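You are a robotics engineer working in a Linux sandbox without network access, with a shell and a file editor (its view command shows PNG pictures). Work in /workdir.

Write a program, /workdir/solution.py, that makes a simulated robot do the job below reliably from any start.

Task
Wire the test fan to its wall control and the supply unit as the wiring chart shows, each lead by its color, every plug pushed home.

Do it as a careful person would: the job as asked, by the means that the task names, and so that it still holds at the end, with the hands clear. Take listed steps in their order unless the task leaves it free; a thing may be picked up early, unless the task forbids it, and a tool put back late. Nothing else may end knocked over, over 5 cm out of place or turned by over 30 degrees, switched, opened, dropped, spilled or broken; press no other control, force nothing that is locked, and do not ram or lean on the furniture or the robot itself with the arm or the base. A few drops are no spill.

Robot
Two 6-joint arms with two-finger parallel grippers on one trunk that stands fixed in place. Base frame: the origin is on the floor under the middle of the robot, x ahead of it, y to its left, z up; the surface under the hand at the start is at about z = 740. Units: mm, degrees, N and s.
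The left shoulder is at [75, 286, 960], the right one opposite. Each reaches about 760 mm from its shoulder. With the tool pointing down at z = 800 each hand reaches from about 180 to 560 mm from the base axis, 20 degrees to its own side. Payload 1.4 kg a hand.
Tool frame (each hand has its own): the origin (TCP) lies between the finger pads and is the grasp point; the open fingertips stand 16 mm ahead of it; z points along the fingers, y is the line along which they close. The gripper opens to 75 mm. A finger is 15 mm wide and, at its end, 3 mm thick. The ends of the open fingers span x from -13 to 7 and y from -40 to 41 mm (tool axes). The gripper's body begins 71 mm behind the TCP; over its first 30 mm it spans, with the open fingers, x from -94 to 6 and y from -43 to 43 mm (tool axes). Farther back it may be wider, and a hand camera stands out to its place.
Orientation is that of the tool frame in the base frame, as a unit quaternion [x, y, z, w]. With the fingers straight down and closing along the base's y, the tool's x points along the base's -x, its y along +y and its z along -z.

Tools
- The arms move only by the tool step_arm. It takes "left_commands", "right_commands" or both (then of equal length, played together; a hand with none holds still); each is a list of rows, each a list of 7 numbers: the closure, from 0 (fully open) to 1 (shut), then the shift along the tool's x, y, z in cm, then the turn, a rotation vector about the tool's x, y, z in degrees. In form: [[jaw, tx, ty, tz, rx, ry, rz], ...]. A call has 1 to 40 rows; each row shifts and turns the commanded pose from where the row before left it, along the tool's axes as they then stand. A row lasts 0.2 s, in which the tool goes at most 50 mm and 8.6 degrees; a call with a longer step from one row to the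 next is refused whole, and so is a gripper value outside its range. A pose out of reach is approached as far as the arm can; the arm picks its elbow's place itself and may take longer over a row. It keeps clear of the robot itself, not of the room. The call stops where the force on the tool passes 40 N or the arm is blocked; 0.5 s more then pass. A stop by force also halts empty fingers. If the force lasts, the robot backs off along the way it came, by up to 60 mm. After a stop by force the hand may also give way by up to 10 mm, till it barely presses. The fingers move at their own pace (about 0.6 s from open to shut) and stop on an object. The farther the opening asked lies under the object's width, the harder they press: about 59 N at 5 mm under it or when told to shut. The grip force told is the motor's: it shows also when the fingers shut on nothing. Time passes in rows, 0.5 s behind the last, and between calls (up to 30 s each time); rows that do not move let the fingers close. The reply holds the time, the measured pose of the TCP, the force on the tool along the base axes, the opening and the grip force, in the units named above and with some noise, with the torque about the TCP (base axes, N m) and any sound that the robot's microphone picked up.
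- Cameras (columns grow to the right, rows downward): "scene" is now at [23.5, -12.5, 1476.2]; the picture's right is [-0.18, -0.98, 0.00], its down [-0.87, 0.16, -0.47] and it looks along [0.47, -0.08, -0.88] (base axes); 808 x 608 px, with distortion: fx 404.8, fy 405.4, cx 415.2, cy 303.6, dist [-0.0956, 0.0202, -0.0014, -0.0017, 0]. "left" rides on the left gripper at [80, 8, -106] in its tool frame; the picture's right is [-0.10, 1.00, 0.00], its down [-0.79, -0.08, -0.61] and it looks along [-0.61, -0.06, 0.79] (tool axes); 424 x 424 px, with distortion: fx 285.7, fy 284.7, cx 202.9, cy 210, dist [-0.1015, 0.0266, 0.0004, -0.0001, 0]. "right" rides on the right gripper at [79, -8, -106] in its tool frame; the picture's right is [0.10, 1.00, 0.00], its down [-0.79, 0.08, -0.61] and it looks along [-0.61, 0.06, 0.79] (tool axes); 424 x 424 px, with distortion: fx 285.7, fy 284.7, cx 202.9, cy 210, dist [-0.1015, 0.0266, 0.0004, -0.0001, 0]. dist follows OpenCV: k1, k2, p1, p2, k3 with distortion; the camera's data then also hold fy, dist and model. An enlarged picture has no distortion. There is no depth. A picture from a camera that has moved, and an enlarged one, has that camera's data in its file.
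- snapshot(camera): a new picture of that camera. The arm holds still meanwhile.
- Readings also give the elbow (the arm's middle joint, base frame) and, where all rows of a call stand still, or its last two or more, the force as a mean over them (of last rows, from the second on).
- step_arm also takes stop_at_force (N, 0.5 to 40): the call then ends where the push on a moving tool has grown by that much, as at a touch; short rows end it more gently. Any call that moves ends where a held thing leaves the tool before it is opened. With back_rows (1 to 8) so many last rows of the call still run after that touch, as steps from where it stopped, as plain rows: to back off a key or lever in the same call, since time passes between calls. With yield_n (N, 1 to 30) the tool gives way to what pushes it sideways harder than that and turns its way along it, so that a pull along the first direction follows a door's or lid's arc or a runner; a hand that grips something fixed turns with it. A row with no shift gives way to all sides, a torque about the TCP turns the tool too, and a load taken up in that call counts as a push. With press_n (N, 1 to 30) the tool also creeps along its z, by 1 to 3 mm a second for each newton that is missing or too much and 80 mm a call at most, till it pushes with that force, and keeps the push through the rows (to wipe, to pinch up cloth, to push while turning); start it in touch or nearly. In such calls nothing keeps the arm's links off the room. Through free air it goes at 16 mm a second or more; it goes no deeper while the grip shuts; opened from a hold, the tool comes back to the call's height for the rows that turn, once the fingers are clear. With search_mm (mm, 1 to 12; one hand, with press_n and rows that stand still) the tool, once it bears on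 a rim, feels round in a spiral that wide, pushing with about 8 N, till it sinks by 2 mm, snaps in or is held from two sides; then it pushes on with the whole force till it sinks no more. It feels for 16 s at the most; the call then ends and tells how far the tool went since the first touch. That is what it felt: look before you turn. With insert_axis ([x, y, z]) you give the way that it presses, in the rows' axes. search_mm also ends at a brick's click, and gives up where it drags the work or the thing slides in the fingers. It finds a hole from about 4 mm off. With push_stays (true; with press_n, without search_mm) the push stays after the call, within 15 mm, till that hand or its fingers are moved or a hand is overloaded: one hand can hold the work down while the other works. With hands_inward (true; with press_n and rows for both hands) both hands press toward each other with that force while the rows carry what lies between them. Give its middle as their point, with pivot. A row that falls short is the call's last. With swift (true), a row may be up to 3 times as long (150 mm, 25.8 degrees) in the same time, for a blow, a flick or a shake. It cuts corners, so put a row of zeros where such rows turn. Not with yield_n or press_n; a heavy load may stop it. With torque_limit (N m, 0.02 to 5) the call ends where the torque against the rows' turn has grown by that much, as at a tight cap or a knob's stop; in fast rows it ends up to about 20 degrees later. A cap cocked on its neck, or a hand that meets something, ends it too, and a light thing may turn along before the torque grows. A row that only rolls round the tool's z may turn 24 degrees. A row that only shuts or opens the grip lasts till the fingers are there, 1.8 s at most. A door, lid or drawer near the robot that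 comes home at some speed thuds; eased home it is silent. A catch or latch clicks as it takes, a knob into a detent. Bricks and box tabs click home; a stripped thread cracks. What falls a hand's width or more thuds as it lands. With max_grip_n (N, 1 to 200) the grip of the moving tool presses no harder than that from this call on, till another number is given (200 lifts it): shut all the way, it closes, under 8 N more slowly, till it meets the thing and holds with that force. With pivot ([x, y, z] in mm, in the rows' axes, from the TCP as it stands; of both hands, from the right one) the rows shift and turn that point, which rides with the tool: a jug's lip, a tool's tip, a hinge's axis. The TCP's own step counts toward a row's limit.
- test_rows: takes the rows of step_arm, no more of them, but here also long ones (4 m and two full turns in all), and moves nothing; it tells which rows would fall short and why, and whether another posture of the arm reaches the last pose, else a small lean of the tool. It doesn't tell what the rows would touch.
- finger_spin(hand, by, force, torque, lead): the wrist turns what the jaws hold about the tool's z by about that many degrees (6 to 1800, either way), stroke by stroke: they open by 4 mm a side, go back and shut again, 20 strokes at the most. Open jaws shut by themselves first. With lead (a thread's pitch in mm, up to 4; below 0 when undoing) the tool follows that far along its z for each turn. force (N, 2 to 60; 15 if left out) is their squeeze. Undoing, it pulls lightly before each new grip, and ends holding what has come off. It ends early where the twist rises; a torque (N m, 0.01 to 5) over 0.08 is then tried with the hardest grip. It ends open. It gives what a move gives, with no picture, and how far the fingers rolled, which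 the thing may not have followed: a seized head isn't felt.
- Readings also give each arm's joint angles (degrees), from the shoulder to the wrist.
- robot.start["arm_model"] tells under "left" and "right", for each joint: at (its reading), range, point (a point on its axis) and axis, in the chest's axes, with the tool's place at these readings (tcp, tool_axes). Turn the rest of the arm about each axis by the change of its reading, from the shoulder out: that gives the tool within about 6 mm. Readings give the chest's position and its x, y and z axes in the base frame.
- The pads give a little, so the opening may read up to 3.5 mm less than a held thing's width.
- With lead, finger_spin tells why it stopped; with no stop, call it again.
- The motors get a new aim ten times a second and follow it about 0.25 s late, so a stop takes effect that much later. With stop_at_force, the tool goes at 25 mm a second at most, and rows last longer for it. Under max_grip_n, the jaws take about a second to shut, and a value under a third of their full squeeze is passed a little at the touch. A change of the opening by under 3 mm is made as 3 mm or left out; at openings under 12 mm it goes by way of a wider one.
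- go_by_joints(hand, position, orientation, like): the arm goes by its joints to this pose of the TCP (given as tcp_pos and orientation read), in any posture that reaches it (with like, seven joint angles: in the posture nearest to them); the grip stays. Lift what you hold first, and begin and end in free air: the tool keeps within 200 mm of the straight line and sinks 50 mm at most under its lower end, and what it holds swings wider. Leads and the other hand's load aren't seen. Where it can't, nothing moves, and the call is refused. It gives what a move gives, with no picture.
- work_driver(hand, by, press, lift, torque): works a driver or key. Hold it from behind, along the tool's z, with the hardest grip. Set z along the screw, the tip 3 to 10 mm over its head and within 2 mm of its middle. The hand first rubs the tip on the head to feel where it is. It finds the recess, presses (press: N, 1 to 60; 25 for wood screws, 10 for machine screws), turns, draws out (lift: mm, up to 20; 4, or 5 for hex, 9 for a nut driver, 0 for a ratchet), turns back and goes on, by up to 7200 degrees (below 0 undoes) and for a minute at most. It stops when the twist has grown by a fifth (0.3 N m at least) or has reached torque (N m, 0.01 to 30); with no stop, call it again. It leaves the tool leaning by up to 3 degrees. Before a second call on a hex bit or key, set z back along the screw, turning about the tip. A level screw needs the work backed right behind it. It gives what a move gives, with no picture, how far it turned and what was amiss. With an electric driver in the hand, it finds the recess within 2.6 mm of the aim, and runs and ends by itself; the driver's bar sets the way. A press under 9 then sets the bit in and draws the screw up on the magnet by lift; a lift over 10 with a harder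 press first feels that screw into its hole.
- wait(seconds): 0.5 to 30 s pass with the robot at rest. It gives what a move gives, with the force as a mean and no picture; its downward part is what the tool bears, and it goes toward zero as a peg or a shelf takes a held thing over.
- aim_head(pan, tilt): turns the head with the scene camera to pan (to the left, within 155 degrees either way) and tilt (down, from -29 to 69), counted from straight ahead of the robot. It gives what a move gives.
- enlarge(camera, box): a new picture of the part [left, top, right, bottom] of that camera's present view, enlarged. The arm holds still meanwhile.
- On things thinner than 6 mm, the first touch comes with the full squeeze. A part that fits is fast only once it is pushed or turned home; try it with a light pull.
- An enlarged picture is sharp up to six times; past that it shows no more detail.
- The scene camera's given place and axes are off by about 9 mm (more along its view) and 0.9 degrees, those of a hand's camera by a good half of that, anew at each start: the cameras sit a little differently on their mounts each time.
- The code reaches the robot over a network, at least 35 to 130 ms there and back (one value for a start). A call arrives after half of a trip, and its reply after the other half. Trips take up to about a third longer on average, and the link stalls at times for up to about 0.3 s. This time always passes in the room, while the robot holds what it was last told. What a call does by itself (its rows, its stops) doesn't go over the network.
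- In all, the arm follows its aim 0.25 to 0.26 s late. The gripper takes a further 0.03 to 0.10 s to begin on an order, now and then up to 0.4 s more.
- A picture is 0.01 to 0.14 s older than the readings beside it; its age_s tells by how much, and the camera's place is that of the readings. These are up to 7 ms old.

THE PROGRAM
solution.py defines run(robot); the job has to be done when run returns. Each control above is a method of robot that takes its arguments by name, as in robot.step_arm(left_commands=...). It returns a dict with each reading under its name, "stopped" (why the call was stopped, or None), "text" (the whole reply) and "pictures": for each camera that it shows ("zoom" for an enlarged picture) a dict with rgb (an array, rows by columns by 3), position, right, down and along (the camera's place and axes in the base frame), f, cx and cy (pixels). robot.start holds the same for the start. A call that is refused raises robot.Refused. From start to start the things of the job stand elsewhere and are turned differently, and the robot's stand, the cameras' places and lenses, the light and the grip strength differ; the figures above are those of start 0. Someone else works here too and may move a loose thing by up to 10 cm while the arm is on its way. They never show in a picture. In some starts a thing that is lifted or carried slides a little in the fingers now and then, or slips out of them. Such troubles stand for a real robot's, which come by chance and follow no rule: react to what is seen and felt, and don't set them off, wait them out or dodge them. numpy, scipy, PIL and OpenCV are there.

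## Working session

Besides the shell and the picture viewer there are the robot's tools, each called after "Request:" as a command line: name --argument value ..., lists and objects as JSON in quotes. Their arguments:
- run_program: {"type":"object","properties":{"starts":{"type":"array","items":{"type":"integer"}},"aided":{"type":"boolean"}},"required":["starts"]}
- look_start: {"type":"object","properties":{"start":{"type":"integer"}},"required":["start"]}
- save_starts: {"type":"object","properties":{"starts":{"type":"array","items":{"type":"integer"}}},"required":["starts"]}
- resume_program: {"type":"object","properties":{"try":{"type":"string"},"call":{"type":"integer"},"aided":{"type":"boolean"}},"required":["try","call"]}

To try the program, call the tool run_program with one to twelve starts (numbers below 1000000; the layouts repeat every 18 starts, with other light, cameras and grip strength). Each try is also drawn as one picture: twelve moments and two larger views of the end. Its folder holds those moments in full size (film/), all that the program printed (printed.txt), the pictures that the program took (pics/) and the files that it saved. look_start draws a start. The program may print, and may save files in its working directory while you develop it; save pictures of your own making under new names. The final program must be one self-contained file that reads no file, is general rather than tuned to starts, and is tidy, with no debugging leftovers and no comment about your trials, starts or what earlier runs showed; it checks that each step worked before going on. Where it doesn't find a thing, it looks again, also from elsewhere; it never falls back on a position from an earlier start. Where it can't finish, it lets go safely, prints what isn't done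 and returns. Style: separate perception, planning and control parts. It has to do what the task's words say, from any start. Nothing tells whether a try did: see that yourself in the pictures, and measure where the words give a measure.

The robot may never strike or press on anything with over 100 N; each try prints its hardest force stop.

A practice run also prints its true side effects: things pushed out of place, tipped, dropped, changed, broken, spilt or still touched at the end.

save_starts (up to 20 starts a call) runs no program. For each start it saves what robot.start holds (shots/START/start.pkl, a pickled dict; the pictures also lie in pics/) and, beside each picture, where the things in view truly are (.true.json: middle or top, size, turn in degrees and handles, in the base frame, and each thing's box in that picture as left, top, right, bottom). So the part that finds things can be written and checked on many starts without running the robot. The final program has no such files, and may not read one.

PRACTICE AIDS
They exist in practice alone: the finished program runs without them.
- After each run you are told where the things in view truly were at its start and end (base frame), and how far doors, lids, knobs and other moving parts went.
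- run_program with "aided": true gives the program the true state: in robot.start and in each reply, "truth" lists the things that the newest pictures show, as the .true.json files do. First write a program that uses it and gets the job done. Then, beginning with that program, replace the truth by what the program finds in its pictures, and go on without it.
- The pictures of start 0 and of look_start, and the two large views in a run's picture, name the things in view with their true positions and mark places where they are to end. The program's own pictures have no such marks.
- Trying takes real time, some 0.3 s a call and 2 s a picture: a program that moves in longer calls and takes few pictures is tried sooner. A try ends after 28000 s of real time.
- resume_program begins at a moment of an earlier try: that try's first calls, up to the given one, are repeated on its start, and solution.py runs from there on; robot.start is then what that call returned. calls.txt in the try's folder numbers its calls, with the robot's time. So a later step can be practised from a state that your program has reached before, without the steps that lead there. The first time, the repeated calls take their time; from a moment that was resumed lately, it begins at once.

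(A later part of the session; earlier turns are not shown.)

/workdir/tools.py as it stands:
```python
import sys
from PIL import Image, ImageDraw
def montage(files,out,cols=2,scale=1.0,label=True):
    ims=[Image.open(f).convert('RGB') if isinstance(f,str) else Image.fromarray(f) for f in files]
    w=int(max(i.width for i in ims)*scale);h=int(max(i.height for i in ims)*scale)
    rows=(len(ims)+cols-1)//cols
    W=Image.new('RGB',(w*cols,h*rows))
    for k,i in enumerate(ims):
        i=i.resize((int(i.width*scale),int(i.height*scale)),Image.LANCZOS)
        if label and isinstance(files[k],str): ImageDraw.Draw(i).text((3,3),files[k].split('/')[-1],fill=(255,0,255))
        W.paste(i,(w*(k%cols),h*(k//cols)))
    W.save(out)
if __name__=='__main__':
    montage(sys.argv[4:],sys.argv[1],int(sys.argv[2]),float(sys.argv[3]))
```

View /workdir/pics/m.png

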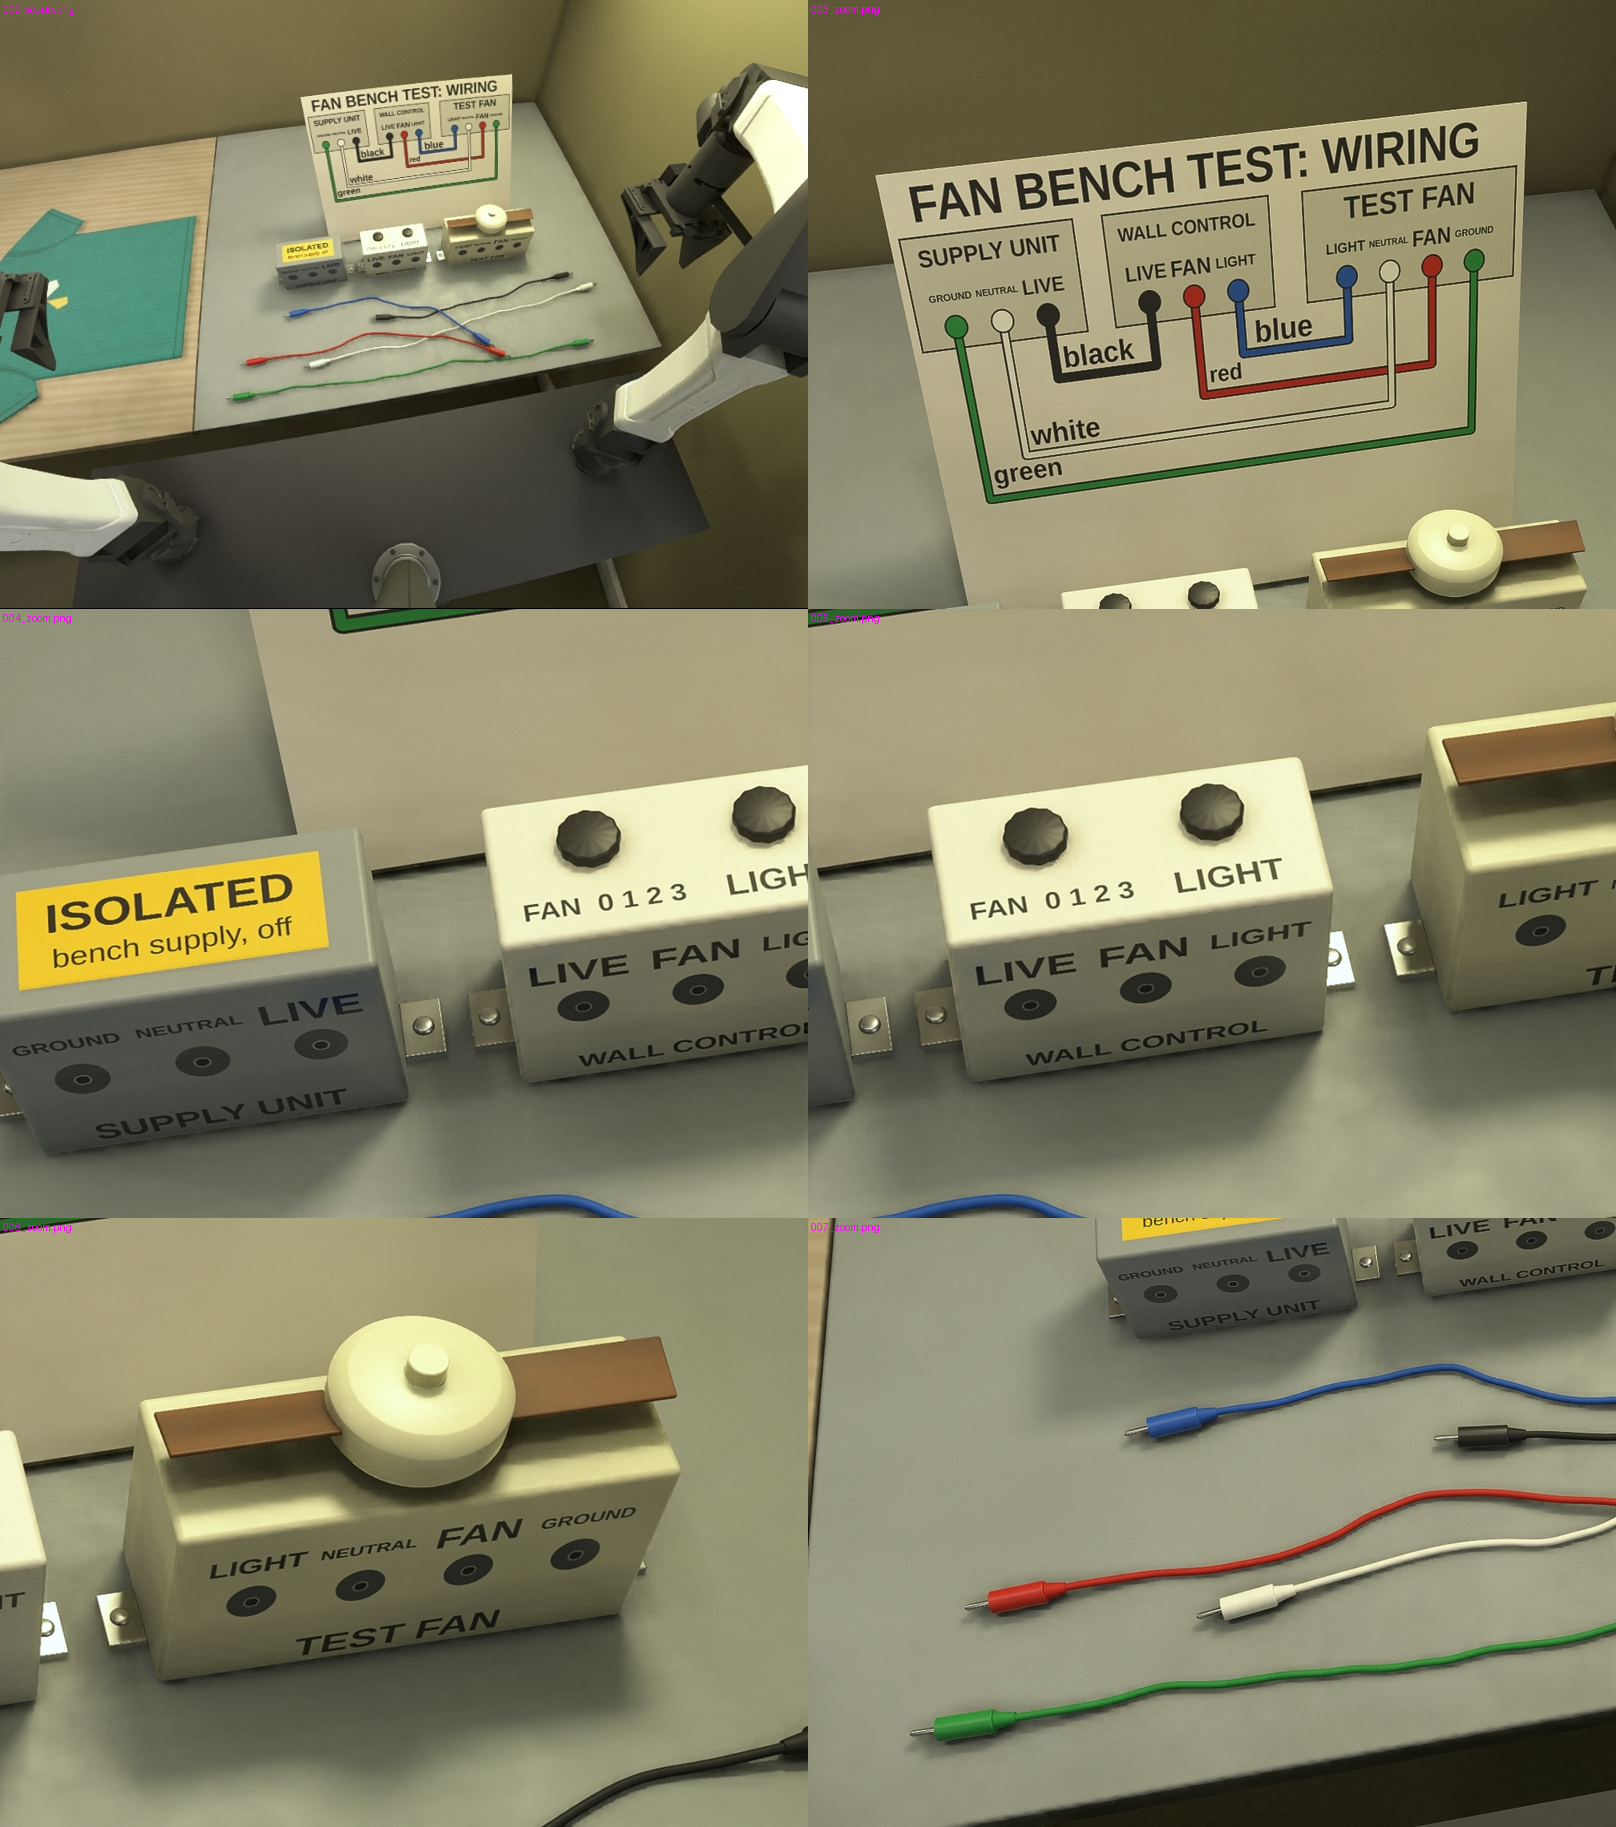

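View /workdir/runs/003_start0/film.png

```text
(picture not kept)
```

```bash
cd /workdir
mkdir -p src exp && cat > src/base.py <<'E'
import numpy as np, pickle, time, json, cv2
from scipy.spatial.transform import Rotation as Rot
UP=np.array([0,0,1.0])
def unit(v):
    v=np.asarray(v,float); return v/np.linalg.norm(v,axis=-1,keepdims=True)
def turn(axis,deg): return Rot.from_rotvec(unit(axis)*np.radians(deg)).as_matrix()
def wrap(a): return (a+180)%360-180
DOWN=np.diag([-1.0,1,-1])
def toolR(yaw,tilt=0,roll=0):
    return turn(UP,yaw)@turn([1,0,0],roll)@turn([0,1,0],-tilt)@DOWN
class Kin:
    def __init__(s,start,hand):
        m=start['arm_model'][hand]; k=[0,1,3,4,5,6]
        o=np.array([0,0,start['chest position'][2]])
        s.at=np.array(m['at'])[k]; s.rng=np.array(m['range'])[k]
        s.pt=np.array(m['point'])[k]+o; s.ax=unit(np.array(m['axis'])[k])
        s.tcp=np.array(m['tcp'])+o; s.R=Rot.from_matrix(np.array(m['tool_axes']).T).as_matrix()
        q0=np.array([0,0,90,90,90,0.])
        s.tcp,s.R,s.pt,s.ax=s.fk(q0); s.at=q0
        s.W=np.array([s.pt[5][0],s.pt[5][1],s.pt[4][2]])
        s.off=s.R.T@(s.tcp-s.W)
        s.up=(s.pt[2]-s.pt[1])[[0,2]]; s.fore=(s.pt[3]-s.pt[2])[[0,2]]; s.drop=s.pt[3][2]-s.W[2]
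    def fk(s,q):
        R=np.eye(3);t=np.zeros(3);P=[];A=[]
        for p,a,d in zip(s.pt,s.ax,np.asarray(q)-s.at):
            P.append(R@p+t);A.append(R@a)
            r=turn(a,d); t=t+R@(p-r@p); R=R@r
        return R@s.tcp+t,R@s.R,np.array(P),np.array(A)
    def ik(s,p,R):
        w=p-R@s.off-s.pt[0]*[1,1,0]
        az=np.degrees(np.arctan2(w[1],w[0]))
        M=turn(UP,-az)@R@DOWN
        pitch,side,roll=Rot.from_matrix(M).as_euler('YXZ',degrees=True)
        r=np.hypot(w[0],w[1])-(s.pt[1][0]-s.pt[0][0])+s.drop*np.sin(np.radians(pitch))
        z=w[2]-s.pt[1][2]+s.drop*np.cos(np.radians(pitch))
        a,b,c=np.hypot(*s.up),np.hypot(*s.fore),np.hypot(r,z)
        bend=np.arccos(np.clip((c*c-a*a-b*b)/(2*a*b),-1,1))
        q2=np.degrees(np.arctan2(r,z)-np.arctan2(b*np.sin(bend),a+b*np.cos(bend)))
        q3=np.degrees(bend-np.arctan2(*s.fore))+90
        q=np.array([az*s.ax[0][2],q2,q3,180+pitch-q2-q3,90+side*s.ax[4][0],roll*s.ax[5][2]])
        return q,a+b-c
    def margin(s,p,R):
        q,sl=s.ik(p,R)
        return min(sl,np.min(q-s.rng[:,0]),np.min(s.rng[:,1]-q))
class Cam:
    def __init__(s,d):
        s.rgb=d.get('rgb'); s.p=np.array(d['position'],float)
        s.R=Rot.from_matrix(np.array([d['right'],d['down'],d['along']]).T).as_matrix()
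        s.K=np.array([[d['f'],0,d['cx']],[0,d.get('fy',d['f']),d['cy']],[0,0,1.]]); s.D=np.array(d.get('dist',[0]*5),float)
    def proj(s,P):
        P=np.asarray(P,float); c=(P.reshape(-1,3)-s.p)@s.R
        x,y=c[:,0]/c[:,2],c[:,1]/c[:,2]; r=x*x+y*y; k1,k2,p1,p2,k3=s.D; g=1+r*(k1+r*(k2+r*k3))
        u=np.stack([(x*g+2*p1*x*y+p2*(r+2*x*x))*s.K[0,0]+s.K[0,2],(y*g+p1*(r+2*y*y)+2*p2*x*y)*s.K[1,1]+s.K[1,2]],-1)
        return u.reshape(P.shape[:-1]+(2,))
    def ray(s,u):
        u=np.asarray(u,float); n=cv2.undistortPoints(u.reshape(-1,1,2),s.K,s.D).reshape(-1,2)
        return unit(np.c_[n,np.ones(len(n))]@s.R.T).reshape(u.shape[:-1]+(3,))
    def onz(s,u,z):
        r=s.ray(u); return s.p+r*((z-s.p[2])/r[...,2:])
def pose(r,h): return np.array(r[h+'_tcp_pos']),Rot.from_quat(r[h+'_orientation']).as_matrix()
def joints(r,h): return np.array(r[h+'_joint angles'])[[0,1,3,4,5,6]]
def line(p0,R0,p1,R1,mm=30,deg=7,n=1):
    w=Rot.from_matrix(R0.T@R1).as_rotvec()
    n=int(max(n,np.ceil(np.linalg.norm(p1-p0)/mm),np.ceil(np.degrees(np.linalg.norm(w))/deg)))
    return [(p0+(p1-p0)*k/n,R0@Rot.from_rotvec(w*k/n).as_matrix()) for k in range(n+1)]
def torows(path,jaw):
    return [[float(jaw),*map(float,R0.T@(p1-p0)/10),*map(float,Rot.from_matrix(R0.T@R1).as_rotvec(degrees=True))] for (p0,R0),(p1,R1) in zip(path,path[1:])]
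class Bot:
    def __init__(s,robot):
        s.robot=robot; s.r=robot.start; s.log=[]
        s.cmd={h:pose(s.r,h) for h in('left','right')}; s.jaw={h:(1 if s.r[h+'_grip_force']>5 else 1-s.r[h+'_width']/75) for h in s.cmd}
        s.jaw={h:float(np.clip(v,0,1)) for h,v in s.jaw.items()}
    def call(s,name,**k):
        r=getattr(s.robot,name)(**k)
        s.log.append((name,k,{a:(b if a!='pictures' else {c:{x:y for x,y in d.items() if x!='rgb'} for c,d in b.items()}) for a,b in r.items()},dict(s.cmd)))
        if 'left_tcp_pos' in r: s.r=r
        if r['stopped']: print('STOPPED',len(s.log),r['stopped'])
        return r
    def go(s,h,p,R=None,jaw=None,mm=30,deg=7,n=1,**k):
        if jaw is not None: s.jaw[h]=jaw
        R=s.cmd[h][1] if R is None else R; p=np.array(p,float)
        rows=torows(line(*s.cmd[h],p,R,mm,deg,n),s.jaw[h]); s.cmd[h]=(p,R)
        for i in range(0,len(rows),40): r=s.call('step_arm',**{h+'_commands':rows[i:i+40]},**k)
        return r
    def err(s,h):
        p,R=pose(s.r,h); return np.round(p-s.cmd[h][0],1),np.round(Rot.from_matrix(R@s.cmd[h][1].T).as_rotvec(degrees=True),2)
    def snap(s,c): return Cam(s.call('snapshot',camera=c)['pictures'][c])
    def zoom(s,c,box): return Cam(s.call('enlarge',camera=c,box=[int(round(b)) for b in box])['pictures']['zoom'])
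    def save(s): pickle.dump(s.log,open('log.pkl','wb'))
E
cat > /tmp/t.py <<'E'
exec(open('src/base.py').read())
np.set_printoptions(precision=2,suppress=True)
s=pickle.load(open('shots/0/start.pkl','rb'))
for h in('left','right'):
    k=Kin(s,h); print(k.pt,k.ax,k.tcp,k.R,k.off,k.up,k.fore,k.drop)
    for i in (0,4,10):
        r=pickle.load(open(f'shots/{i}/start.pkl','rb'))
        print(k.ik(*pose(r,h)),joints(r,h))
    q=np.array([20,50,60,30,60,40.]); print(k.ik(*k.fk(q)[:2]))
E
python3 /tmp/t.py
```

```text
[[  60.    300.    919.1 ]
 [  80.03  299.99  960.  ]
 [  80.    299.95 1224.  ]
 [ 325.    299.93 1283.99]
 [ 364.51  299.96 1209.94]
 [ 324.94  299.99 1174.68]] [[ 0.  0. -1.]
 [ 0.  1.  0.]
 [ 0.  1.  0.]
 [ 0.  1.  0.]
 [ 1. -0. -0.]
 [ 0. -0.  1.]] [ 280.94  299.94 1043.66] [[-1.  0. -0.]
 [ 0.  1.  0.]
 [ 0.  0. -1.]] [ 43.98  -0.07 166.28] [ -0.03 264.  ] [245.    59.99] 74.04307956657385
(array([42.72, 14.34, 85.06, 81.23, 90.35, 42.49]), np.float64(96.69765812249159)) [42.7 14.4 85.  81.3 90.3 42.5]
(array([-0.18,  4.64, 88.81, 86.33, 90.23, -0.18]), np.float64(106.75335041755329)) [-0.2  4.7 88.8 86.4 90.2 -0.2]
(array([-33.88,   4.76,  96.45,  78.54,  90.38, -33.77]), np.float64(128.59478780905346)) [-33.8   4.7  96.5  78.5  90.4 -33.8]
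(array([20.  , 49.99, 60.03, 29.99, 60.  , 39.99]), np.float64(41.4951028872473))
[[  60.   -300.    919.1 ]
 [  80.01 -300.    960.  ]
 [  80.04 -299.94 1224.04]
 [ 325.01 -300.03 1284.04]
 [ 364.49 -300.01 1210.02]
 [ 324.97 -299.97 1174.74]] [[ 0.  0.  1.]
 [ 0.  1.  0.]
 [ 0.  1.  0.]
 [ 0.  1. -0.]
 [-1.  0. -0.]
 [ 0.  0. -1.]] [ 280.99 -299.98 1043.7 ] [[-1. -0.  0.]
 [-0.  1.  0.]
 [-0.  0. -1.]] [ 44.    -0.02 166.31] [  0.03 264.04] [244.97  60.  ] 74.02438835629732
(array([23.87,  3.94, 90.95, 84.87, 89.73, 23.75]), np.float64(112.68358024780326)) [23.9  4.  90.9 84.9 89.8 23.7]
(array([-11.69,  -6.01,  99.14,  86.8 ,  89.75, -12.27]), np.float64(136.68832175237134)) [-11.7  -5.9  99.1  86.8  89.8 -12.2]
(array([41.21, 10.78, 89.31, 79.52, 89.73, 41.09]), np.float64(108.12107878810048)) [41.2 10.9 89.1 79.6 89.8 41.1]
(array([20.  , 49.99, 60.02, 29.98, 60.  , 40.  ]), np.float64(41.479503865320964))
```

```bash
cd /workdir && cat > src/exp_common.py <<'E'
def park(b):
    pan=b.robot.start['head pan, tilt'][0]
    cm={}
    for h,sg in(('left',1),('right',-1)):
        az=pan+sg*50
        p=np.array([60,sg*300,1010.])+turn(UP,az)@[170,0,0]
        path=line(*b.cmd[h],p,toolR(az),n=16); cm[h+'_commands']=torows(path,0); b.cmd[h]=path[-1]
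    b.call('step_arm',**cm)
def findlabel(c):
    f=c.rgb.astype(float)+8
    m=((f[...,2]/f[...,0]<0.5)&(f[...,1]/f[...,0]>0.7)&(f[...,1]/f[...,0]<1.15)&(f[...,0]>130)).astype(np.uint8)
    m=cv2.morphologyEx(m,cv2.MORPH_CLOSE,np.ones((5,5)))
    n,l=cv2.connectedComponents(m); best=None
    for i in range(1,n):
        y,x=np.nonzero(l==i)
        if len(x)<150: continue
        P=c.onz(np.c_[x,y],812)[:,:2].astype(np.float32)
        (cx,cy),(w,h),a=cv2.minAreaRect(P)
        if w<h: w,h,a=h,w,a+90
        e=abs(w-95)+abs(h-38)
        if best is None or e<best[0]: best=(e,cx,cy,w,h,a)
    print('label',np.round(best))
    u=turn(UP,best[5])[:,0]
    if u[1]>0:u=-u
    return np.array([best[1],best[2],740.]),u,np.cross(UP,u)
def boxat(c,P,z):
    H,W=c.rgb.shape[:2]; u=c.proj(P); w,h=W/z/2,H/z/2
    u=np.clip(u,[w,h],[W-w,H-h])
    return [u[0]-w,u[1]-h,u[0]+w,u[1]+h]
E
cat > exp/survey.py <<'E'
def run(robot):
    b=Bot(robot); park(b); print(b.err('left'),b.err('right'))
    c=b.snap('scene'); o,u,n=findlabel(c)
    k=c.K[0,0]/405
    for d in (0,160,340): b.zoom('scene',boxat(c,o+u*d-n*30+UP*40,5/k))
    b.zoom('scene',boxat(c,o+u*180-n*30+UP*40,2.6/k))
    b.zoom('scene',boxat(c,o+u*200+n*110+UP*150,2.6/k))
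    for d in (-60,400): b.zoom('scene',boxat(c,o+u*d-n*170,2.4/k))
    b.save()
E
cat src/base.py src/exp_common.py exp/survey.py > solution.py
```

```text
(no output)
```

Request:
run_program --starts '[0,1,2,3,4,5,9,11,13,14,15,16]' --aided true

```text
start 0: the program ran to its end; ended at 4 s after 9 calls; force stops 0; side effects: none; picture: runs/004_start0/film.png
truly, at the start (base frame, mm): green test lead middle [273.0, -79.0, 742.0]; green lead plug middle [279.0, 252.0, 746.0], turned -179.0 degrees; green lead plug middle [270.0, -410.0, 746.0], turned -176.0 degrees; white test lead middle [352.0, -181.0, 742.0]; white lead plug middle [319.0, 108.0, 746.0], turned -6.0 degrees; white lead plug middle [390.0, -470.0, 746.0], turned -171.0 degrees; red test lead middle [342.0, -12.0, 743.0]; red lead plug middle [344.0, 226.0, 746.0], turned 2.0 degrees; red lead plug middle [280.0, -238.0, 746.0], turned 149.0 degrees; black test lead middle [402.0, -228.0, 743.0]; black lead plug middle [395.0, -28.0, 746.0], turned -16.0 degrees; black lead plug middle [426.0, -427.0, 746.0], turned -1.0 degrees; blue test lead middle [412.0, -52.0, 744.0]; blue lead plug middle [434.0, 142.0, 746.0], turned -174.0 degrees; blue lead plug middle [311.0, -217.0, 746.0], turned -29.0 degrees
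truly, at the end (base frame, mm): green test lead middle [273.0, -79.0, 742.0]; green lead plug middle [279.0, 252.0, 746.0], turned -179.0 degrees; green lead plug middle [270.0, -410.0, 746.0], turned -176.0 degrees; white test lead middle [352.0, -181.0, 742.0]; white lead plug middle [319.0, 108.0, 746.0], turned -6.0 degrees; white lead plug middle [390.0, -470.0, 746.0], turned -171.0 degrees; red test lead middle [342.0, -12.0, 743.0]; red lead plug middle [344.0, 226.0, 746.0], turned 2.0 degrees; red lead plug middle [280.0, -238.0, 746.0], turned 149.0 degrees; black test lead middle [402.0, -228.0, 743.0]; black lead plug middle [395.0, -28.0, 746.0], turned -16.0 degrees; black lead plug middle [426.0, -427.0, 746.0], turned -1.0 degrees; blue test lead middle [412.0, -52.0, 744.0]; blue lead plug middle [434.0, 142.0, 746.0], turned -174.0 degrees; blue lead plug middle [311.0, -217.0, 746.0], turned -29.0 degrees
(array([-1.4, -1.4, -1.1]), array([-0.16,  0.43, -0.03])) (array([-1.3,  2.4, -0.5]), array([0.06, 0.1 , 0.04]))
label [  4. 533. 116.  99.  38.  89.]

start 1: the program ran to its end; ended at 5 s after 9 calls; force stops 0; side effects: none; picture: runs/004_start1/film.png
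truly, at the start (base frame, mm): green test lead middle [292.0, -128.0, 742.0]; green lead plug middle [264.0, 202.0, 746.0], turned -173.0 degrees; green lead plug middle [320.0, -458.0, 746.0], turned -170.0 degrees; white test lead middle [338.0, -72.0, 742.0]; white lead plug middle [314.0, 218.0, 746.0], turned -24.0 degrees; white lead plug middle [365.0, -362.0, 746.0], turned -168.0 degrees; red test lead middle [361.0, 69.0, 743.0]; red lead plug middle [449.0, 284.0, 746.0], turned 175.0 degrees; red lead plug middle [194.0, -78.0, 717.0], turned 9.0 degrees; black test lead middle [366.0, -203.0, 746.0]; black lead plug middle [256.0, -35.0, 752.0], turned -175.0 degrees; black lead plug middle [480.0, -369.0, 746.0], turned 34.0 degrees; blue test lead middle [435.0, -24.0, 744.0]; blue lead plug middle [365.0, 163.0, 746.0], turned -159.0 degrees; blue lead plug middle [463.0, -221.0, 746.0], turned 1.0 degrees; wiring chart middle [672.0, -12.0, 873.0], turned -91.0 degrees
truly, at the end (base frame, mm): green test lead middle [292.0, -128.0, 742.0]; green lead plug middle [264.0, 202.0, 746.0], turned -173.0 degrees; green lead plug middle [320.0, -458.0, 746.0], turned -170.0 degrees; white test lead middle [338.0, -72.0, 742.0]; white lead plug middle [314.0, 218.0, 746.0], turned -24.0 degrees; white lead plug middle [365.0, -362.0, 746.0], turned -168.0 degrees; red test lead middle [361.0, 69.0, 743.0]; red lead plug middle [449.0, 284.0, 746.0], turned 175.0 degrees; red lead plug middle [194.0, -78.0, 717.0], turned 9.0 degrees; black test lead middle [366.0, -203.0, 746.0]; black lead plug middle [256.0, -35.0, 752.0], turned -175.0 degrees; black lead plug middle [480.0, -369.0, 746.0], turned 34.0 degrees; blue test lead middle [435.0,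 -24.0, 744.0]; blue lead plug middle [365.0, 163.0, 746.0], turned -159.0 degrees; blue lead plug middle [463.0, -221.0, 746.0], turned 1.0 degrees
STOPPED 1 stopped in row 16 (right hand): the arm was blocked; the commanded pose is now the measured one
(array([  3.8, -15.2,  -2.5]), array([ 0.32,  0.12, -1.86])) (array([ 6.5, 13.3,  0.3]), array([0.01, 0.26, 2.98]))
label [ 11. 539. 142. 103.  41.  91.]

start 2: the program ran to its end; ended at 5 s after 9 calls; force stops 0; side effects: none; picture: runs/004_start2/film.png
truly, at the start (base frame, mm): green test lead middle [284.0, -27.0, 742.0]; green lead plug middle [265.0, 303.0, 746.0], turned -175.0 degrees; green lead plug middle [302.0, -358.0, 746.0], turned -174.0 degrees; white test lead middle [345.0, -13.0, 742.0]; white lead plug middle [323.0, 277.0, 746.0], turned -160.0 degrees; white lead plug middle [368.0, -303.0, 746.0], turned -172.0 degrees; red test lead middle [427.0, 134.0, 743.0]; red lead plug middle [388.0, 371.0, 746.0], turned 4.0 degrees; red lead plug middle [467.0, -104.0, 746.0], turned -160.0 degrees; black test lead middle [383.0, -7.0, 743.0]; black lead plug middle [400.0, 194.0, 746.0], turned -10.0 degrees; black lead plug middle [367.0, -207.0, 746.0], turned -10.0 degrees; blue test lead middle [479.0, 186.0, 743.0]; blue lead plug middle [478.0, 387.0, 746.0], turned -172.0 degrees; blue lead plug middle [478.0, -15.0, 746.0], turned -6.0 degrees
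truly, at the end (base frame, mm): green test lead middle [284.0, -27.0, 742.0]; green lead plug middle [265.0, 303.0, 746.0], turned -175.0 degrees; green lead plug middle [302.0, -358.0, 746.0], turned -174.0 degrees; white test lead middle [345.0, -13.0, 742.0]; white lead plug middle [323.0, 277.0, 746.0], turned -160.0 degrees; white lead plug middle [368.0, -303.0, 746.0], turned -172.0 degrees; red test lead middle [427.0, 134.0, 743.0]; red lead plug middle [388.0, 371.0, 746.0], turned 4.0 degrees; red lead plug middle [467.0, -104.0, 746.0], turned -160.0 degrees; black test lead middle [383.0, -7.0, 743.0]; black lead plug middle [400.0, 194.0, 746.0], turned -10.0 degrees; black lead plug middle [367.0, -207.0, 746.0], turned -10.0 degrees; blue test lead middle [479.0, 186.0, 743.0]; blue lead plug middle [478.0, 387.0, 746.0], turned -172.0 degrees; blue lead plug middle [478.0, -15.0, 746.0], turned -6.0 degrees
STOPPED 1 stopped in row 15 (right hand): the arm was blocked (forearm on something outside); the commanded pose is now the measured one
(array([ 17.1, -40.4,   3.8]), array([ 0.16,  0.2 , -8.57])) (array([21. , 88.1,  5.5]), array([ 5.08, -2.98, 13.76]))
label [  7. 520. 267. 100.  36.  90.]

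start 3: the program ran to its end; ended at 4 s after 9 calls; force stops 0; side effects: none; picture: runs/004_start3/film.png
truly, at the start (base frame, mm): green test lead middle [324.0, 12.0, 742.0]; green lead plug middle [264.0, 333.0, 746.0], turned -171.0 degrees; green lead plug middle [388.0, -309.0, 746.0], turned -167.0 degrees; white test lead middle [317.0, 52.0, 743.0]; white lead plug middle [318.0, 342.0, 746.0], turned -179.0 degrees; white lead plug middle [303.0, -238.0, 746.0], turned -2.0 degrees; red test lead middle [358.0, 79.0, 743.0]; red lead plug middle [354.0, 316.0, 746.0], turned 179.0 degrees; red lead plug middle [335.0, -159.0, 746.0], turned -7.0 degrees; black test lead middle [427.0, -25.0, 743.0]; black lead plug middle [388.0, 173.0, 746.0], turned 6.0 degrees; black lead plug middle [467.0, -221.0, 746.0], turned 5.0 degrees; blue test lead middle [457.0, 81.0, 743.0]; blue lead plug middle [427.0, 279.0, 746.0], turned -164.0 degrees; blue lead plug middle [486.0, -118.0, 746.0], turned 2.0 degrees; wiring chart middle [680.0, 141.0, 873.0], turned -96.0 degrees
truly, at the end (base frame, mm): green test lead middle [324.0, 12.0, 742.0]; green lead plug middle [264.0, 333.0, 746.0], turned -171.0 degrees; green lead plug middle [388.0, -309.0, 746.0], turned -167.0 degrees; white test lead middle [317.0, 52.0, 743.0]; white lead plug middle [318.0, 342.0, 746.0], turned -179.0 degrees; white lead plug middle [303.0, -238.0, 746.0], turned -2.0 degrees; red test lead middle [358.0, 79.0, 743.0]; red lead plug middle [354.0, 316.0, 746.0], turned 179.0 degrees; red lead plug middle [335.0, -159.0, 746.0], turned -7.0 degrees; black test lead middle [427.0, -25.0, 743.0]; black lead plug middle [388.0, 173.0, 746.0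], turned 6.0 degrees; black lead plug middle [467.0, -221.0, 746.0], turned 5.0 degrees; blue test lead middle [457.0, 81.0, 743.0]; blue lead plug middle [427.0, 279.0, 746.0], turned -164.0 degrees; blue lead plug middle [486.0, -118.0, 746.0], turned 2.0 degrees
STOPPED 1 stopped in row 16 (right hand): the arm was blocked (hand on something outside); the commanded pose is now the measured one
(array([ 15. , -28.6,   2.5]), array([ 0.46,  0.12, -6.54])) (array([13.3, 73.1,  7.5]), array([ 6.62, -3.24, 11.42]))
label [ 29. 504. 249.  79.  25.  90.]

start 4: the program ran to its end; ended at 5 s after 9 calls; force stops 0; side effects: none; picture: runs/004_start4/film.png
truly, at the start (base frame, mm): green test lead middle [376.0, -298.0, 742.0]; green lead plug middle [623.0, -77.0, 746.0], turned -49.0 degrees; white test lead middle [457.0, -198.0, 744.0]; white lead plug middle [684.0, -18.0, 746.0], turned 127.0 degrees; white lead plug middle [218.0, -361.0, 746.0], turned -53.0 degrees; red test lead middle [358.0, -235.0, 745.0]; red lead plug middle [545.0, -87.0, 746.0], turned -61.0 degrees; red lead plug middle [206.0, -419.0, 746.0], turned 143.0 degrees; black test lead middle [360.0, -379.0, 743.0]; black lead plug middle [537.0, -288.0, 746.0], turned -67.0 degrees; black lead plug middle [201.0, -499.0, 746.0], turned 126.0 degrees; blue test lead middle [501.0, -285.0, 743.0]; blue lead plug middle [643.0, -145.0, 746.0], turned 143.0 degrees; blue lead plug middle [369.0, -434.0, 746.0], turned -147.0 degrees
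truly, at the end (base frame, mm): green test lead middle [376.0, -298.0, 742.0]; green lead plug middle [623.0, -77.0, 746.0], turned -49.0 degrees; green lead plug middle [131.0, -520.0, 746.0], turned 133.0 degrees; white test lead middle [457.0, -198.0, 744.0]; white lead plug middle [684.0, -18.0, 746.0], turned 127.0 degrees; white lead plug middle [218.0, -361.0, 746.0], turned -53.0 degrees; red test lead middle [358.0, -235.0, 745.0]; red lead plug middle [545.0, -87.0, 746.0], turned -61.0 degrees; red lead plug middle [206.0, -419.0, 746.0], turned 143.0 degrees; black test lead middle [360.0, -379.0, 743.0]; black lead plug middle [537.0, -288.0, 746.0], turned -67.0 degrees; black lead plug middle [201.0, -499.0, 746.0], turned 126.0 degrees; blue test lead middle [501.0, -285.0, 743.0]; blue lead plug middle [643.0, -145.0, 746.0], turned 143.0 degrees; blue lead plug middle [369.0, -434.0, 746.0], turned -147.0 degrees
(array([1. , 0. , 0.5]), array([-0.05,  0.34, -0.26])) (array([ 1. ,  2.4, -0.1]), array([0.4 , 0.1 , 0.68]))
label [   5.  663. -238.   97.   35.   44.]

start 5: the program ran to its end; ended at 5 s after 9 calls; force stops 0; side effects: none; picture: runs/004_start5/film.png
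truly, at the start (base frame, mm): green test lead middle [413.0, 7.0, 742.0]; green lead plug middle [399.0, 334.0, 746.0], turned -179.0 degrees; green lead plug middle [438.0, -321.0, 746.0], turned -177.0 degrees; white test lead middle [367.0, 9.0, 742.0]; white lead plug middle [364.0, 300.0, 746.0], turned -160.0 degrees; white lead plug middle [371.0, -282.0, 746.0], turned -177.0 degrees; red test lead middle [422.0, 73.0, 746.0]; red lead plug middle [464.0, 311.0, 746.0], turned -7.0 degrees; red lead plug middle [393.0, -166.0, 746.0], turned 178.0 degrees; black test lead middle [473.0, -99.0, 743.0]; black lead plug middle [398.0, 87.0, 746.0], turned 78.0 degrees; black lead plug middle [530.0, -292.0, 746.0], turned 11.0 degrees; blue test lead middle [510.0, 118.0, 743.0]; blue lead plug middle [496.0, 319.0, 746.0], turned -169.0 degrees; blue lead plug middle [523.0, -82.0, 746.0], turned -2.0 degrees
truly, at the end (base frame, mm): green test lead middle [413.0, 7.0, 742.0]; green lead plug middle [399.0, 334.0, 746.0], turned -179.0 degrees; green lead plug middle [438.0, -321.0, 746.0], turned -177.0 degrees; white test lead middle [367.0, 9.0, 742.0]; white lead plug middle [364.0, 300.0, 746.0], turned -160.0 degrees; white lead plug middle [371.0, -282.0, 746.0], turned -177.0 degrees; red test lead middle [422.0, 73.0, 746.0]; red lead plug middle [464.0, 311.0, 746.0], turned -7.0 degrees; red lead plug middle [393.0, -166.0, 746.0], turned 178.0 degrees; black test lead middle [473.0, -99.0, 743.0]; black lead plug middle [398.0, 87.0, 746.0], turned 78.0 degrees; black lead plug middle [530.0, -292.0, 746.0], turned 11.0 degrees; blue test lead middle [510.0, 118.0, 743.0]; blue lead plug middle [496.0, 319.0, 746.0], turned -169.0 degrees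; blue lead plug middle [523.0, -82.0, 746.0], turned -2.0 degrees
STOPPED 1 stopped in row 16 (right hand): the arm was blocked (forearm on something outside); the commanded pose is now the measured one
(array([  8.6, -15.8,  -1. ]), array([ 0.31,  0.14, -2.78])) (array([-1.2, 50.1,  5. ]), array([ 2.34,  2.94, 11.44]))
label [ 22. 573. 204.  82.  29.  92.]

start 9: the program ran to its end; ended at 5 s after 9 calls; force stops 0; side effects: none; picture: runs/004_start9/film.png
truly, at the start (base frame, mm): green test lead middle [371.0, -153.0, 743.0]; green lead plug middle [438.0, 161.0, 746.0], turned 7.0 degrees; green lead plug middle [330.0, -475.0, 746.0], turned -179.0 degrees; white test lead middle [389.0, -99.0, 742.0]; white lead plug middle [371.0, 190.0, 746.0], turned -163.0 degrees; white lead plug middle [409.0, -388.0, 746.0], turned -174.0 degrees; red test lead middle [511.0, 16.0, 743.0]; red lead plug middle [474.0, 254.0, 746.0], turned 7.0 degrees; red lead plug middle [536.0, -224.0, 746.0], turned -173.0 degrees; black test lead middle [494.0, -220.0, 743.0]; black lead plug middle [449.0, -24.0, 746.0], turned -163.0 degrees; black lead plug middle [539.0, -416.0, 746.0], turned 9.0 degrees; blue test lead middle [487.0, -153.0, 746.0]; blue lead plug middle [384.0, 8.0, 747.0], turned -139.0 degrees; blue lead plug middle [513.0, -347.0, 746.0], turned 6.0 degrees
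truly, at the end (base frame, mm): green test lead middle [371.0, -153.0, 743.0]; green lead plug middle [438.0, 161.0, 746.0], turned 7.0 degrees; green lead plug middle [330.0, -475.0, 746.0], turned -179.0 degrees; white test lead middle [389.0, -99.0, 742.0]; white lead plug middle [371.0, 190.0, 746.0], turned -163.0 degrees; white lead plug middle [409.0, -388.0, 746.0], turned -174.0 degrees; red test lead middle [511.0, 16.0, 743.0]; red lead plug middle [474.0, 254.0, 746.0], turned 7.0 degrees; red lead plug middle [536.0, -224.0, 746.0], turned -173.0 degrees; black test lead middle [494.0, -220.0, 743.0]; black lead plug middle [449.0, -24.0, 746.0], turned -163.0 degrees; black lead plug middle [539.0, -416.0, 746.0], turned 9.0 degrees; blue test lead middle [487.0, -153.0, 746.0]; blue lead plug middle [384.0, 8.0, 747.0], turned -139.0 degrees; blue lead plug middle [513.0, -347.0, 746.0], turned 6.0 degrees
(array([-2.2, -2.1, -1.2]), array([-0.15,  0.43, -0.3 ])) (array([-0.2,  0.5, -0.2]), array([-0.04,  0.16,  0.08]))
label [  6. 581.  82.  94.  33.  89.]

start 11: the program crashed; ended at 4 s after 2 calls; force stops 0; side effects: none; picture: runs/004_start11/film.png
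truly, at the start (base frame, mm): green test lead middle [425.0, 55.0, 743.0]; green lead plug middle [430.0, 382.0, 746.0], turned -3.0 degrees; green lead plug middle [415.0, -271.0, 746.0], turned 172.0 degrees; white test lead middle [362.0, 37.0, 742.0]; white lead plug middle [359.0, 328.0, 746.0], turned -158.0 degrees; white lead plug middle [366.0, -254.0, 746.0], turned -177.0 degrees; red test lead middle [424.0, 56.0, 743.0]; red lead plug middle [444.0, 293.0, 746.0], turned -6.0 degrees; red lead plug middle [399.0, -180.0, 746.0], turned 0.0 degrees; black test lead middle [486.0, -7.0, 745.0]; black lead plug middle [453.0, 191.0, 746.0], turned 10.0 degrees; black lead plug middle [518.0, -204.0, 746.0], turned -170.0 degrees; blue test lead middle [502.0, -1.0, 745.0]; blue lead plug middle [490.0, 198.0, 746.0], turned 13.0 degrees; blue lead plug middle [490.0, -200.0, 747.0], turned 165.0 degrees
truly, at the end (base frame, mm): green test lead middle [425.0, 55.0, 743.0]; green lead plug middle [430.0, 382.0, 746.0], turned -3.0 degrees; green lead plug middle [415.0, -271.0, 746.0], turned 172.0 degrees; white test lead middle [362.0, 37.0, 742.0]; white lead plug middle [359.0, 328.0, 746.0], turned -158.0 degrees; white lead plug middle [366.0, -254.0, 746.0], turned -177.0 degrees; red test lead middle [424.0, 56.0, 743.0]; red lead plug middle [444.0, 293.0, 746.0], turned -6.0 degrees; red lead plug middle [399.0, -180.0, 746.0], turned 0.0 degrees; black test lead middle [486.0, -7.0, 745.0]; black lead plug middle [453.0, 191.0, 746.0], turned 10.0 degrees; black lead plug middle [518.0, -204.0, 746.0], turned -170.0 degrees; blue test lead middle [502.0, -1.0, 745.0]; blue lead plug middle [490.0, 198.0, 746.0], turned 13.0 degrees;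 blue lead plug middle [490.0, -200.0, 747.0], turned 165.0 degrees
STOPPED 1 stopped in row 16 (right hand): the arm was blocked (forearm on something outside); the commanded pose is now the measured one
(array([ 16.6, -22.2,  -1.7]), array([ 0.  ,  0.26, -5.51])) (array([13.5, 79.4,  5.8]), array([ 5.83, -2.17, 14.38]))
AttributeError: 'NoneType' object has no attribute 'rint'

The above exception was the direct cause of the following exception:

Traceback (most recent call last):
  File "solution.py", line 121, in run
    c=b.snap('scene'); o,u,n=findlabel(c)
                             ~~~~~~~~~^^^
  File "solution.py", line 111, in findlabel
    print('label',np.round(best))
                  ~~~~~~~~^^^^^^
TypeError: loop of ufunc does not support argument 0 of type NoneType which has no callable rint method

start 13: the program ran to its end; ended at 5 s after 9 calls; force stops 0; side effects: none; picture: runs/004_start13/film.png
truly, at the start (base frame, mm): green test lead middle [258.0, 56.0, 742.0]; green lead plug middle [258.0, 387.0, 746.0], turned -179.0 degrees; green lead plug middle [258.0, -275.0, 746.0], turned -168.0 degrees; white test lead middle [332.0, 98.0, 744.0]; white lead plug middle [332.0, 380.0, 746.0], turned -8.0 degrees; white lead plug middle [468.0, -111.0, 747.0], turned -119.0 degrees; red test lead middle [372.0, 197.0, 743.0]; red lead plug middle [395.0, 437.0, 746.0], turned -6.0 degrees; red lead plug middle [355.0, -43.0, 746.0], turned 180.0 degrees; black test lead middle [369.0, -17.0, 743.0]; black lead plug middle [388.0, 184.0, 746.0], turned -14.0 degrees; black lead plug middle [348.0, -217.0, 746.0], turned -23.0 degrees; blue test lead middle [451.0, 61.0, 743.0]; blue lead plug middle [463.0, 262.0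, 746.0], turned 178.0 degrees; blue lead plug middle [440.0, -139.0, 746.0], turned -2.0 degrees; wiring chart middle [699.0, 112.0, 873.0], turned -100.0 degrees
truly, at the end (base frame, mm): green test lead middle [258.0, 56.0, 742.0]; green lead plug middle [258.0, 387.0, 746.0], turned -179.0 degrees; green lead plug middle [258.0, -275.0, 746.0], turned -168.0 degrees; white test lead middle [332.0, 98.0, 744.0]; white lead plug middle [332.0, 380.0, 746.0], turned -8.0 degrees; white lead plug middle [468.0, -111.0, 747.0], turned -119.0 degrees; red test lead middle [372.0, 197.0, 743.0]; red lead plug middle [395.0, 437.0, 746.0], turned -6.0 degrees; red lead plug middle [355.0, -43.0, 746.0], turned 180.0 degrees; black test lead middle [369.0, -17.0, 743.0]; black lead plug middle [388.0, 184.0, 746.0], turned -14.0 degrees; black lead plug middle [348.0, -217.0, 746.0], turned -23.0 degrees; blue test lead middle [451.0, 61.0, 743.0]; blue lead plug middle [463.0, 262.0, 746.0], turned 178.0 degrees; blue lead plug middle [440.0, -139.0, 746.0], turned -2.0 degrees
STOPPED 1 stopped in row 16 (right hand): the arm was blocked (forearm on something outside); the commanded pose is now the measured one
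(array([  9.3, -18.4,  -0.8]), array([ 0.32, -0.07, -4.18])) (array([ 6.3, 43.7,  4.2]), array([ 4.09, -1.52,  6.78]))
label [ 23. 529. 249.  81.  29.  87.]

start 14: the program ran to its end; ended at 4 s after 9 calls; force stops 0; side effects: none; picture: runs/004_start14/film.png
truly, at the start (base frame, mm): green test lead middle [332.0, 56.0, 742.0]; green lead plug middle [326.0, 387.0, 746.0], turned -173.0 degrees; green lead plug middle [341.0, -274.0, 746.0], turned 177.0 degrees; white test lead middle [359.0, 39.0, 744.0]; white lead plug middle [424.0, 322.0, 746.0], turned 175.0 degrees; white lead plug middle [300.0, -242.0, 746.0], turned -1.0 degrees; red test lead middle [300.0, 79.0, 743.0]; red lead plug middle [295.0, 319.0, 746.0], turned -80.0 degrees; red lead plug middle [291.0, -162.0, 746.0], turned -164.0 degrees; black test lead middle [398.0, 3.0, 743.0]; black lead plug middle [350.0, 197.0, 746.0], turned 6.0 degrees; black lead plug middle [430.0, -195.0, 746.0], turned 3.0 degrees; blue test lead middle [395.0, 15.0, 744.0]; blue lead plug middle [427.0, 212.0, 746.0], turned 177.0 degrees; blue lead plug middle [352.0, -182.0, 746.0], turned -8.0 degrees; wiring chart middle [638.0, 44.0, 873.0], turned -94.0 degrees
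truly, at the end (base frame, mm): green test lead middle [332.0, 56.0, 742.0]; green lead plug middle [326.0, 387.0, 746.0], turned -173.0 degrees; green lead plug middle [341.0, -274.0, 746.0], turned 177.0 degrees; white test lead middle [359.0, 39.0, 744.0]; white lead plug middle [424.0, 322.0, 746.0], turned 175.0 degrees; white lead plug middle [300.0, -242.0, 746.0], turned -1.0 degrees; red test lead middle [300.0, 79.0, 743.0]; red lead plug middle [295.0, 319.0, 746.0], turned -80.0 degrees; red lead plug middle [291.0, -162.0, 746.0], turned -164.0 degrees; black test lead middle [398.0, 3.0, 743.0]; black lead plug middle [350.0, 197.0, 746.0], turned 6.0 degrees; black lead plug middle [430.0, -195.0, 746.0], turned 3.0 degrees; blue test lead middle [395.0, 15.0, 744.0]; blue lead plug middle [427.0, 212.0, 746.0], turned 177.0 degrees; blue lead plug middle [352.0, -182.0, 746.0], turned -8.0 degrees
STOPPED 1 stopped in row 16 (right hand): the arm was blocked (forearm on something outside); the commanded pose is now the measured one
(array([ 15.2, -31.6,   1.2]), array([ 0.  ,  0.26, -6.29])) (array([15.3, 90.8,  7. ]), array([ 6.15, -2.57, 13.6 ]))
label [  7. 478. 251. 101.  39.  89.]

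start 15: the program ran to its end; ended at 5 s after 9 calls; force stops 0; side effects: none; picture: runs/004_start15/film.png
truly, at the start (base frame, mm): green test lead middle [338.0, -42.0, 742.0]; green lead plug middle [400.0, 282.0, 746.0], turned 170.0 degrees; green lead plug middle [274.0, -366.0, 746.0], turned 176.0 degrees; white test lead middle [308.0, 6.0, 743.0]; white lead plug middle [353.0, 290.0, 746.0], turned 178.0 degrees; white lead plug middle [326.0, -270.0, 746.0], turned 40.0 degrees; red test lead middle [418.0, -37.0, 745.0]; red lead plug middle [333.0, 184.0, 747.0], turned -149.0 degrees; red lead plug middle [461.0, -274.0, 746.0], turned 10.0 degrees; black test lead middle [393.0, -92.0, 743.0]; black lead plug middle [374.0, 108.0, 746.0], turned 4.0 degrees; black lead plug middle [415.0, -292.0, 746.0], turned -174.0 degrees; blue test lead middle [477.0, 104.0, 743.0]; blue lead plug middle [508.0, 302.0, 746.0], turned -163.0 degrees; blue lead plug middle [453.0, -96.0, 746.0], turned -128.0 degrees; wiring chart middle [677.0, -83.0, 873.0], turned -83.0 degrees
truly, at the end (base frame, mm): green test lead middle [338.0, -42.0, 742.0]; green lead plug middle [400.0, 282.0, 746.0], turned 170.0 degrees; green lead plug middle [274.0, -366.0, 746.0], turned 176.0 degrees; white test lead middle [308.0, 6.0, 743.0]; white lead plug middle [353.0, 290.0, 746.0], turned 178.0 degrees; white lead plug middle [326.0, -270.0, 746.0], turned 40.0 degrees; red test lead middle [418.0, -37.0, 745.0]; red lead plug middle [333.0, 184.0, 747.0], turned -149.0 degrees; red lead plug middle [461.0, -274.0, 746.0], turned 10.0 degrees; black test lead middle [393.0, -92.0, 743.0]; black lead plug middle [374.0, 108.0,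 746.0], turned 4.0 degrees; black lead plug middle [415.0, -292.0, 746.0], turned -174.0 degrees; blue test lead middle [477.0, 104.0, 743.0]; blue lead plug middle [508.0, 302.0, 746.0], turned -163.0 degrees; blue lead plug middle [453.0, -96.0, 746.0], turned -128.0 degrees
(array([-2. , -1.4, -0.3]), array([0.02, 0.26, 0.08])) (array([2. , 9.8, 1.3]), array([0.57, 0.34, 2.5 ]))
label [  5. 528. 143.  99.  37.  91.]

start 16: the program ran to its end; ended at 5 s after 9 calls; force stops 1, the hardest at 40 N; side effects: none; picture: runs/004_start16/film.png
truly, at the start (base frame, mm): green test lead middle [355.0, 8.0, 742.0]; green lead plug middle [310.0, 336.0, 746.0], turned -170.0 degrees; green lead plug middle [400.0, -320.0, 746.0], turned -169.0 degrees; white test lead middle [396.0, -45.0, 742.0]; white lead plug middle [355.0, 243.0, 746.0], turned -151.0 degrees; white lead plug middle [438.0, -333.0, 746.0], turned -169.0 degrees; red test lead middle [446.0, -21.0, 743.0]; red lead plug middle [400.0, 215.0, 746.0], turned 6.0 degrees; red lead plug middle [493.0, -257.0, 746.0], turned -158.0 degrees; black test lead middle [495.0, -87.0, 743.0]; black lead plug middle [433.0, 104.0, 746.0], turned 10.0 degrees; blue test lead middle [499.0, 161.0, 743.0]; blue lead plug middle [480.0, 360.0, 746.0], turned -156.0 degrees; blue lead plug middle [574.0, -16.0, 749.0], turned -66.0 degrees
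truly, at the end (base frame, mm): green test lead middle [355.0, 8.0, 742.0]; green lead plug middle [310.0, 336.0, 746.0], turned -170.0 degrees; green lead plug middle [400.0, -320.0, 746.0], turned -169.0 degrees; white test lead middle [396.0, -45.0, 742.0]; white lead plug middle [355.0, 243.0, 746.0], turned -151.0 degrees; white lead plug middle [438.0, -333.0, 746.0], turned -169.0 degrees; red test lead middle [446.0, -21.0, 743.0]; red lead plug middle [400.0, 215.0, 746.0], turned 6.0 degrees; red lead plug middle [493.0, -257.0, 746.0], turned -158.0 degrees; black test lead middle [495.0, -87.0, 743.0]; black lead plug middle [433.0, 104.0, 746.0], turned 10.0 degrees; black lead plug middle [555.0, -279.0, 746.0], turned 15.0 degrees; blue test lead middle [499.0, 161.0, 743.0]; blue lead plug middle [480.0, 360.0, 746.0], turned -156.0 degrees; blue lead plug middle [574.0, -16.0, 749.0], turned -66.0 degrees
STOPPED 1 stopped in row 16 (right hand): the force on the tool passed its limit at 40 N (the readings are from after the stop); the commanded pose is now the measured one
(array([ 26.5, -26.9,  -2.9]), array([ 0.4 , -0.32, -6.71])) (array([35.9, 84.1,  3.4]), array([ 4.68, -3.05, 17.14]))
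label [ 16. 591. 250.  89.  28.  90.]
```

```bash
cd /workdir
cat > /tmp/t.py <<'E'
from tools import montage
from PIL import Image
import numpy as np
S=[0,1,2,3,4,5,9,13,14,15,16]
montage([np.array(Image.open(f'runs/004_start{s}/pics/006_zoom.png'))[150:450] for s in S],'pics/m.png',2,1)
E
PYTHONPATH=. python3 /tmp/t.py
```

```text
(no output)
```

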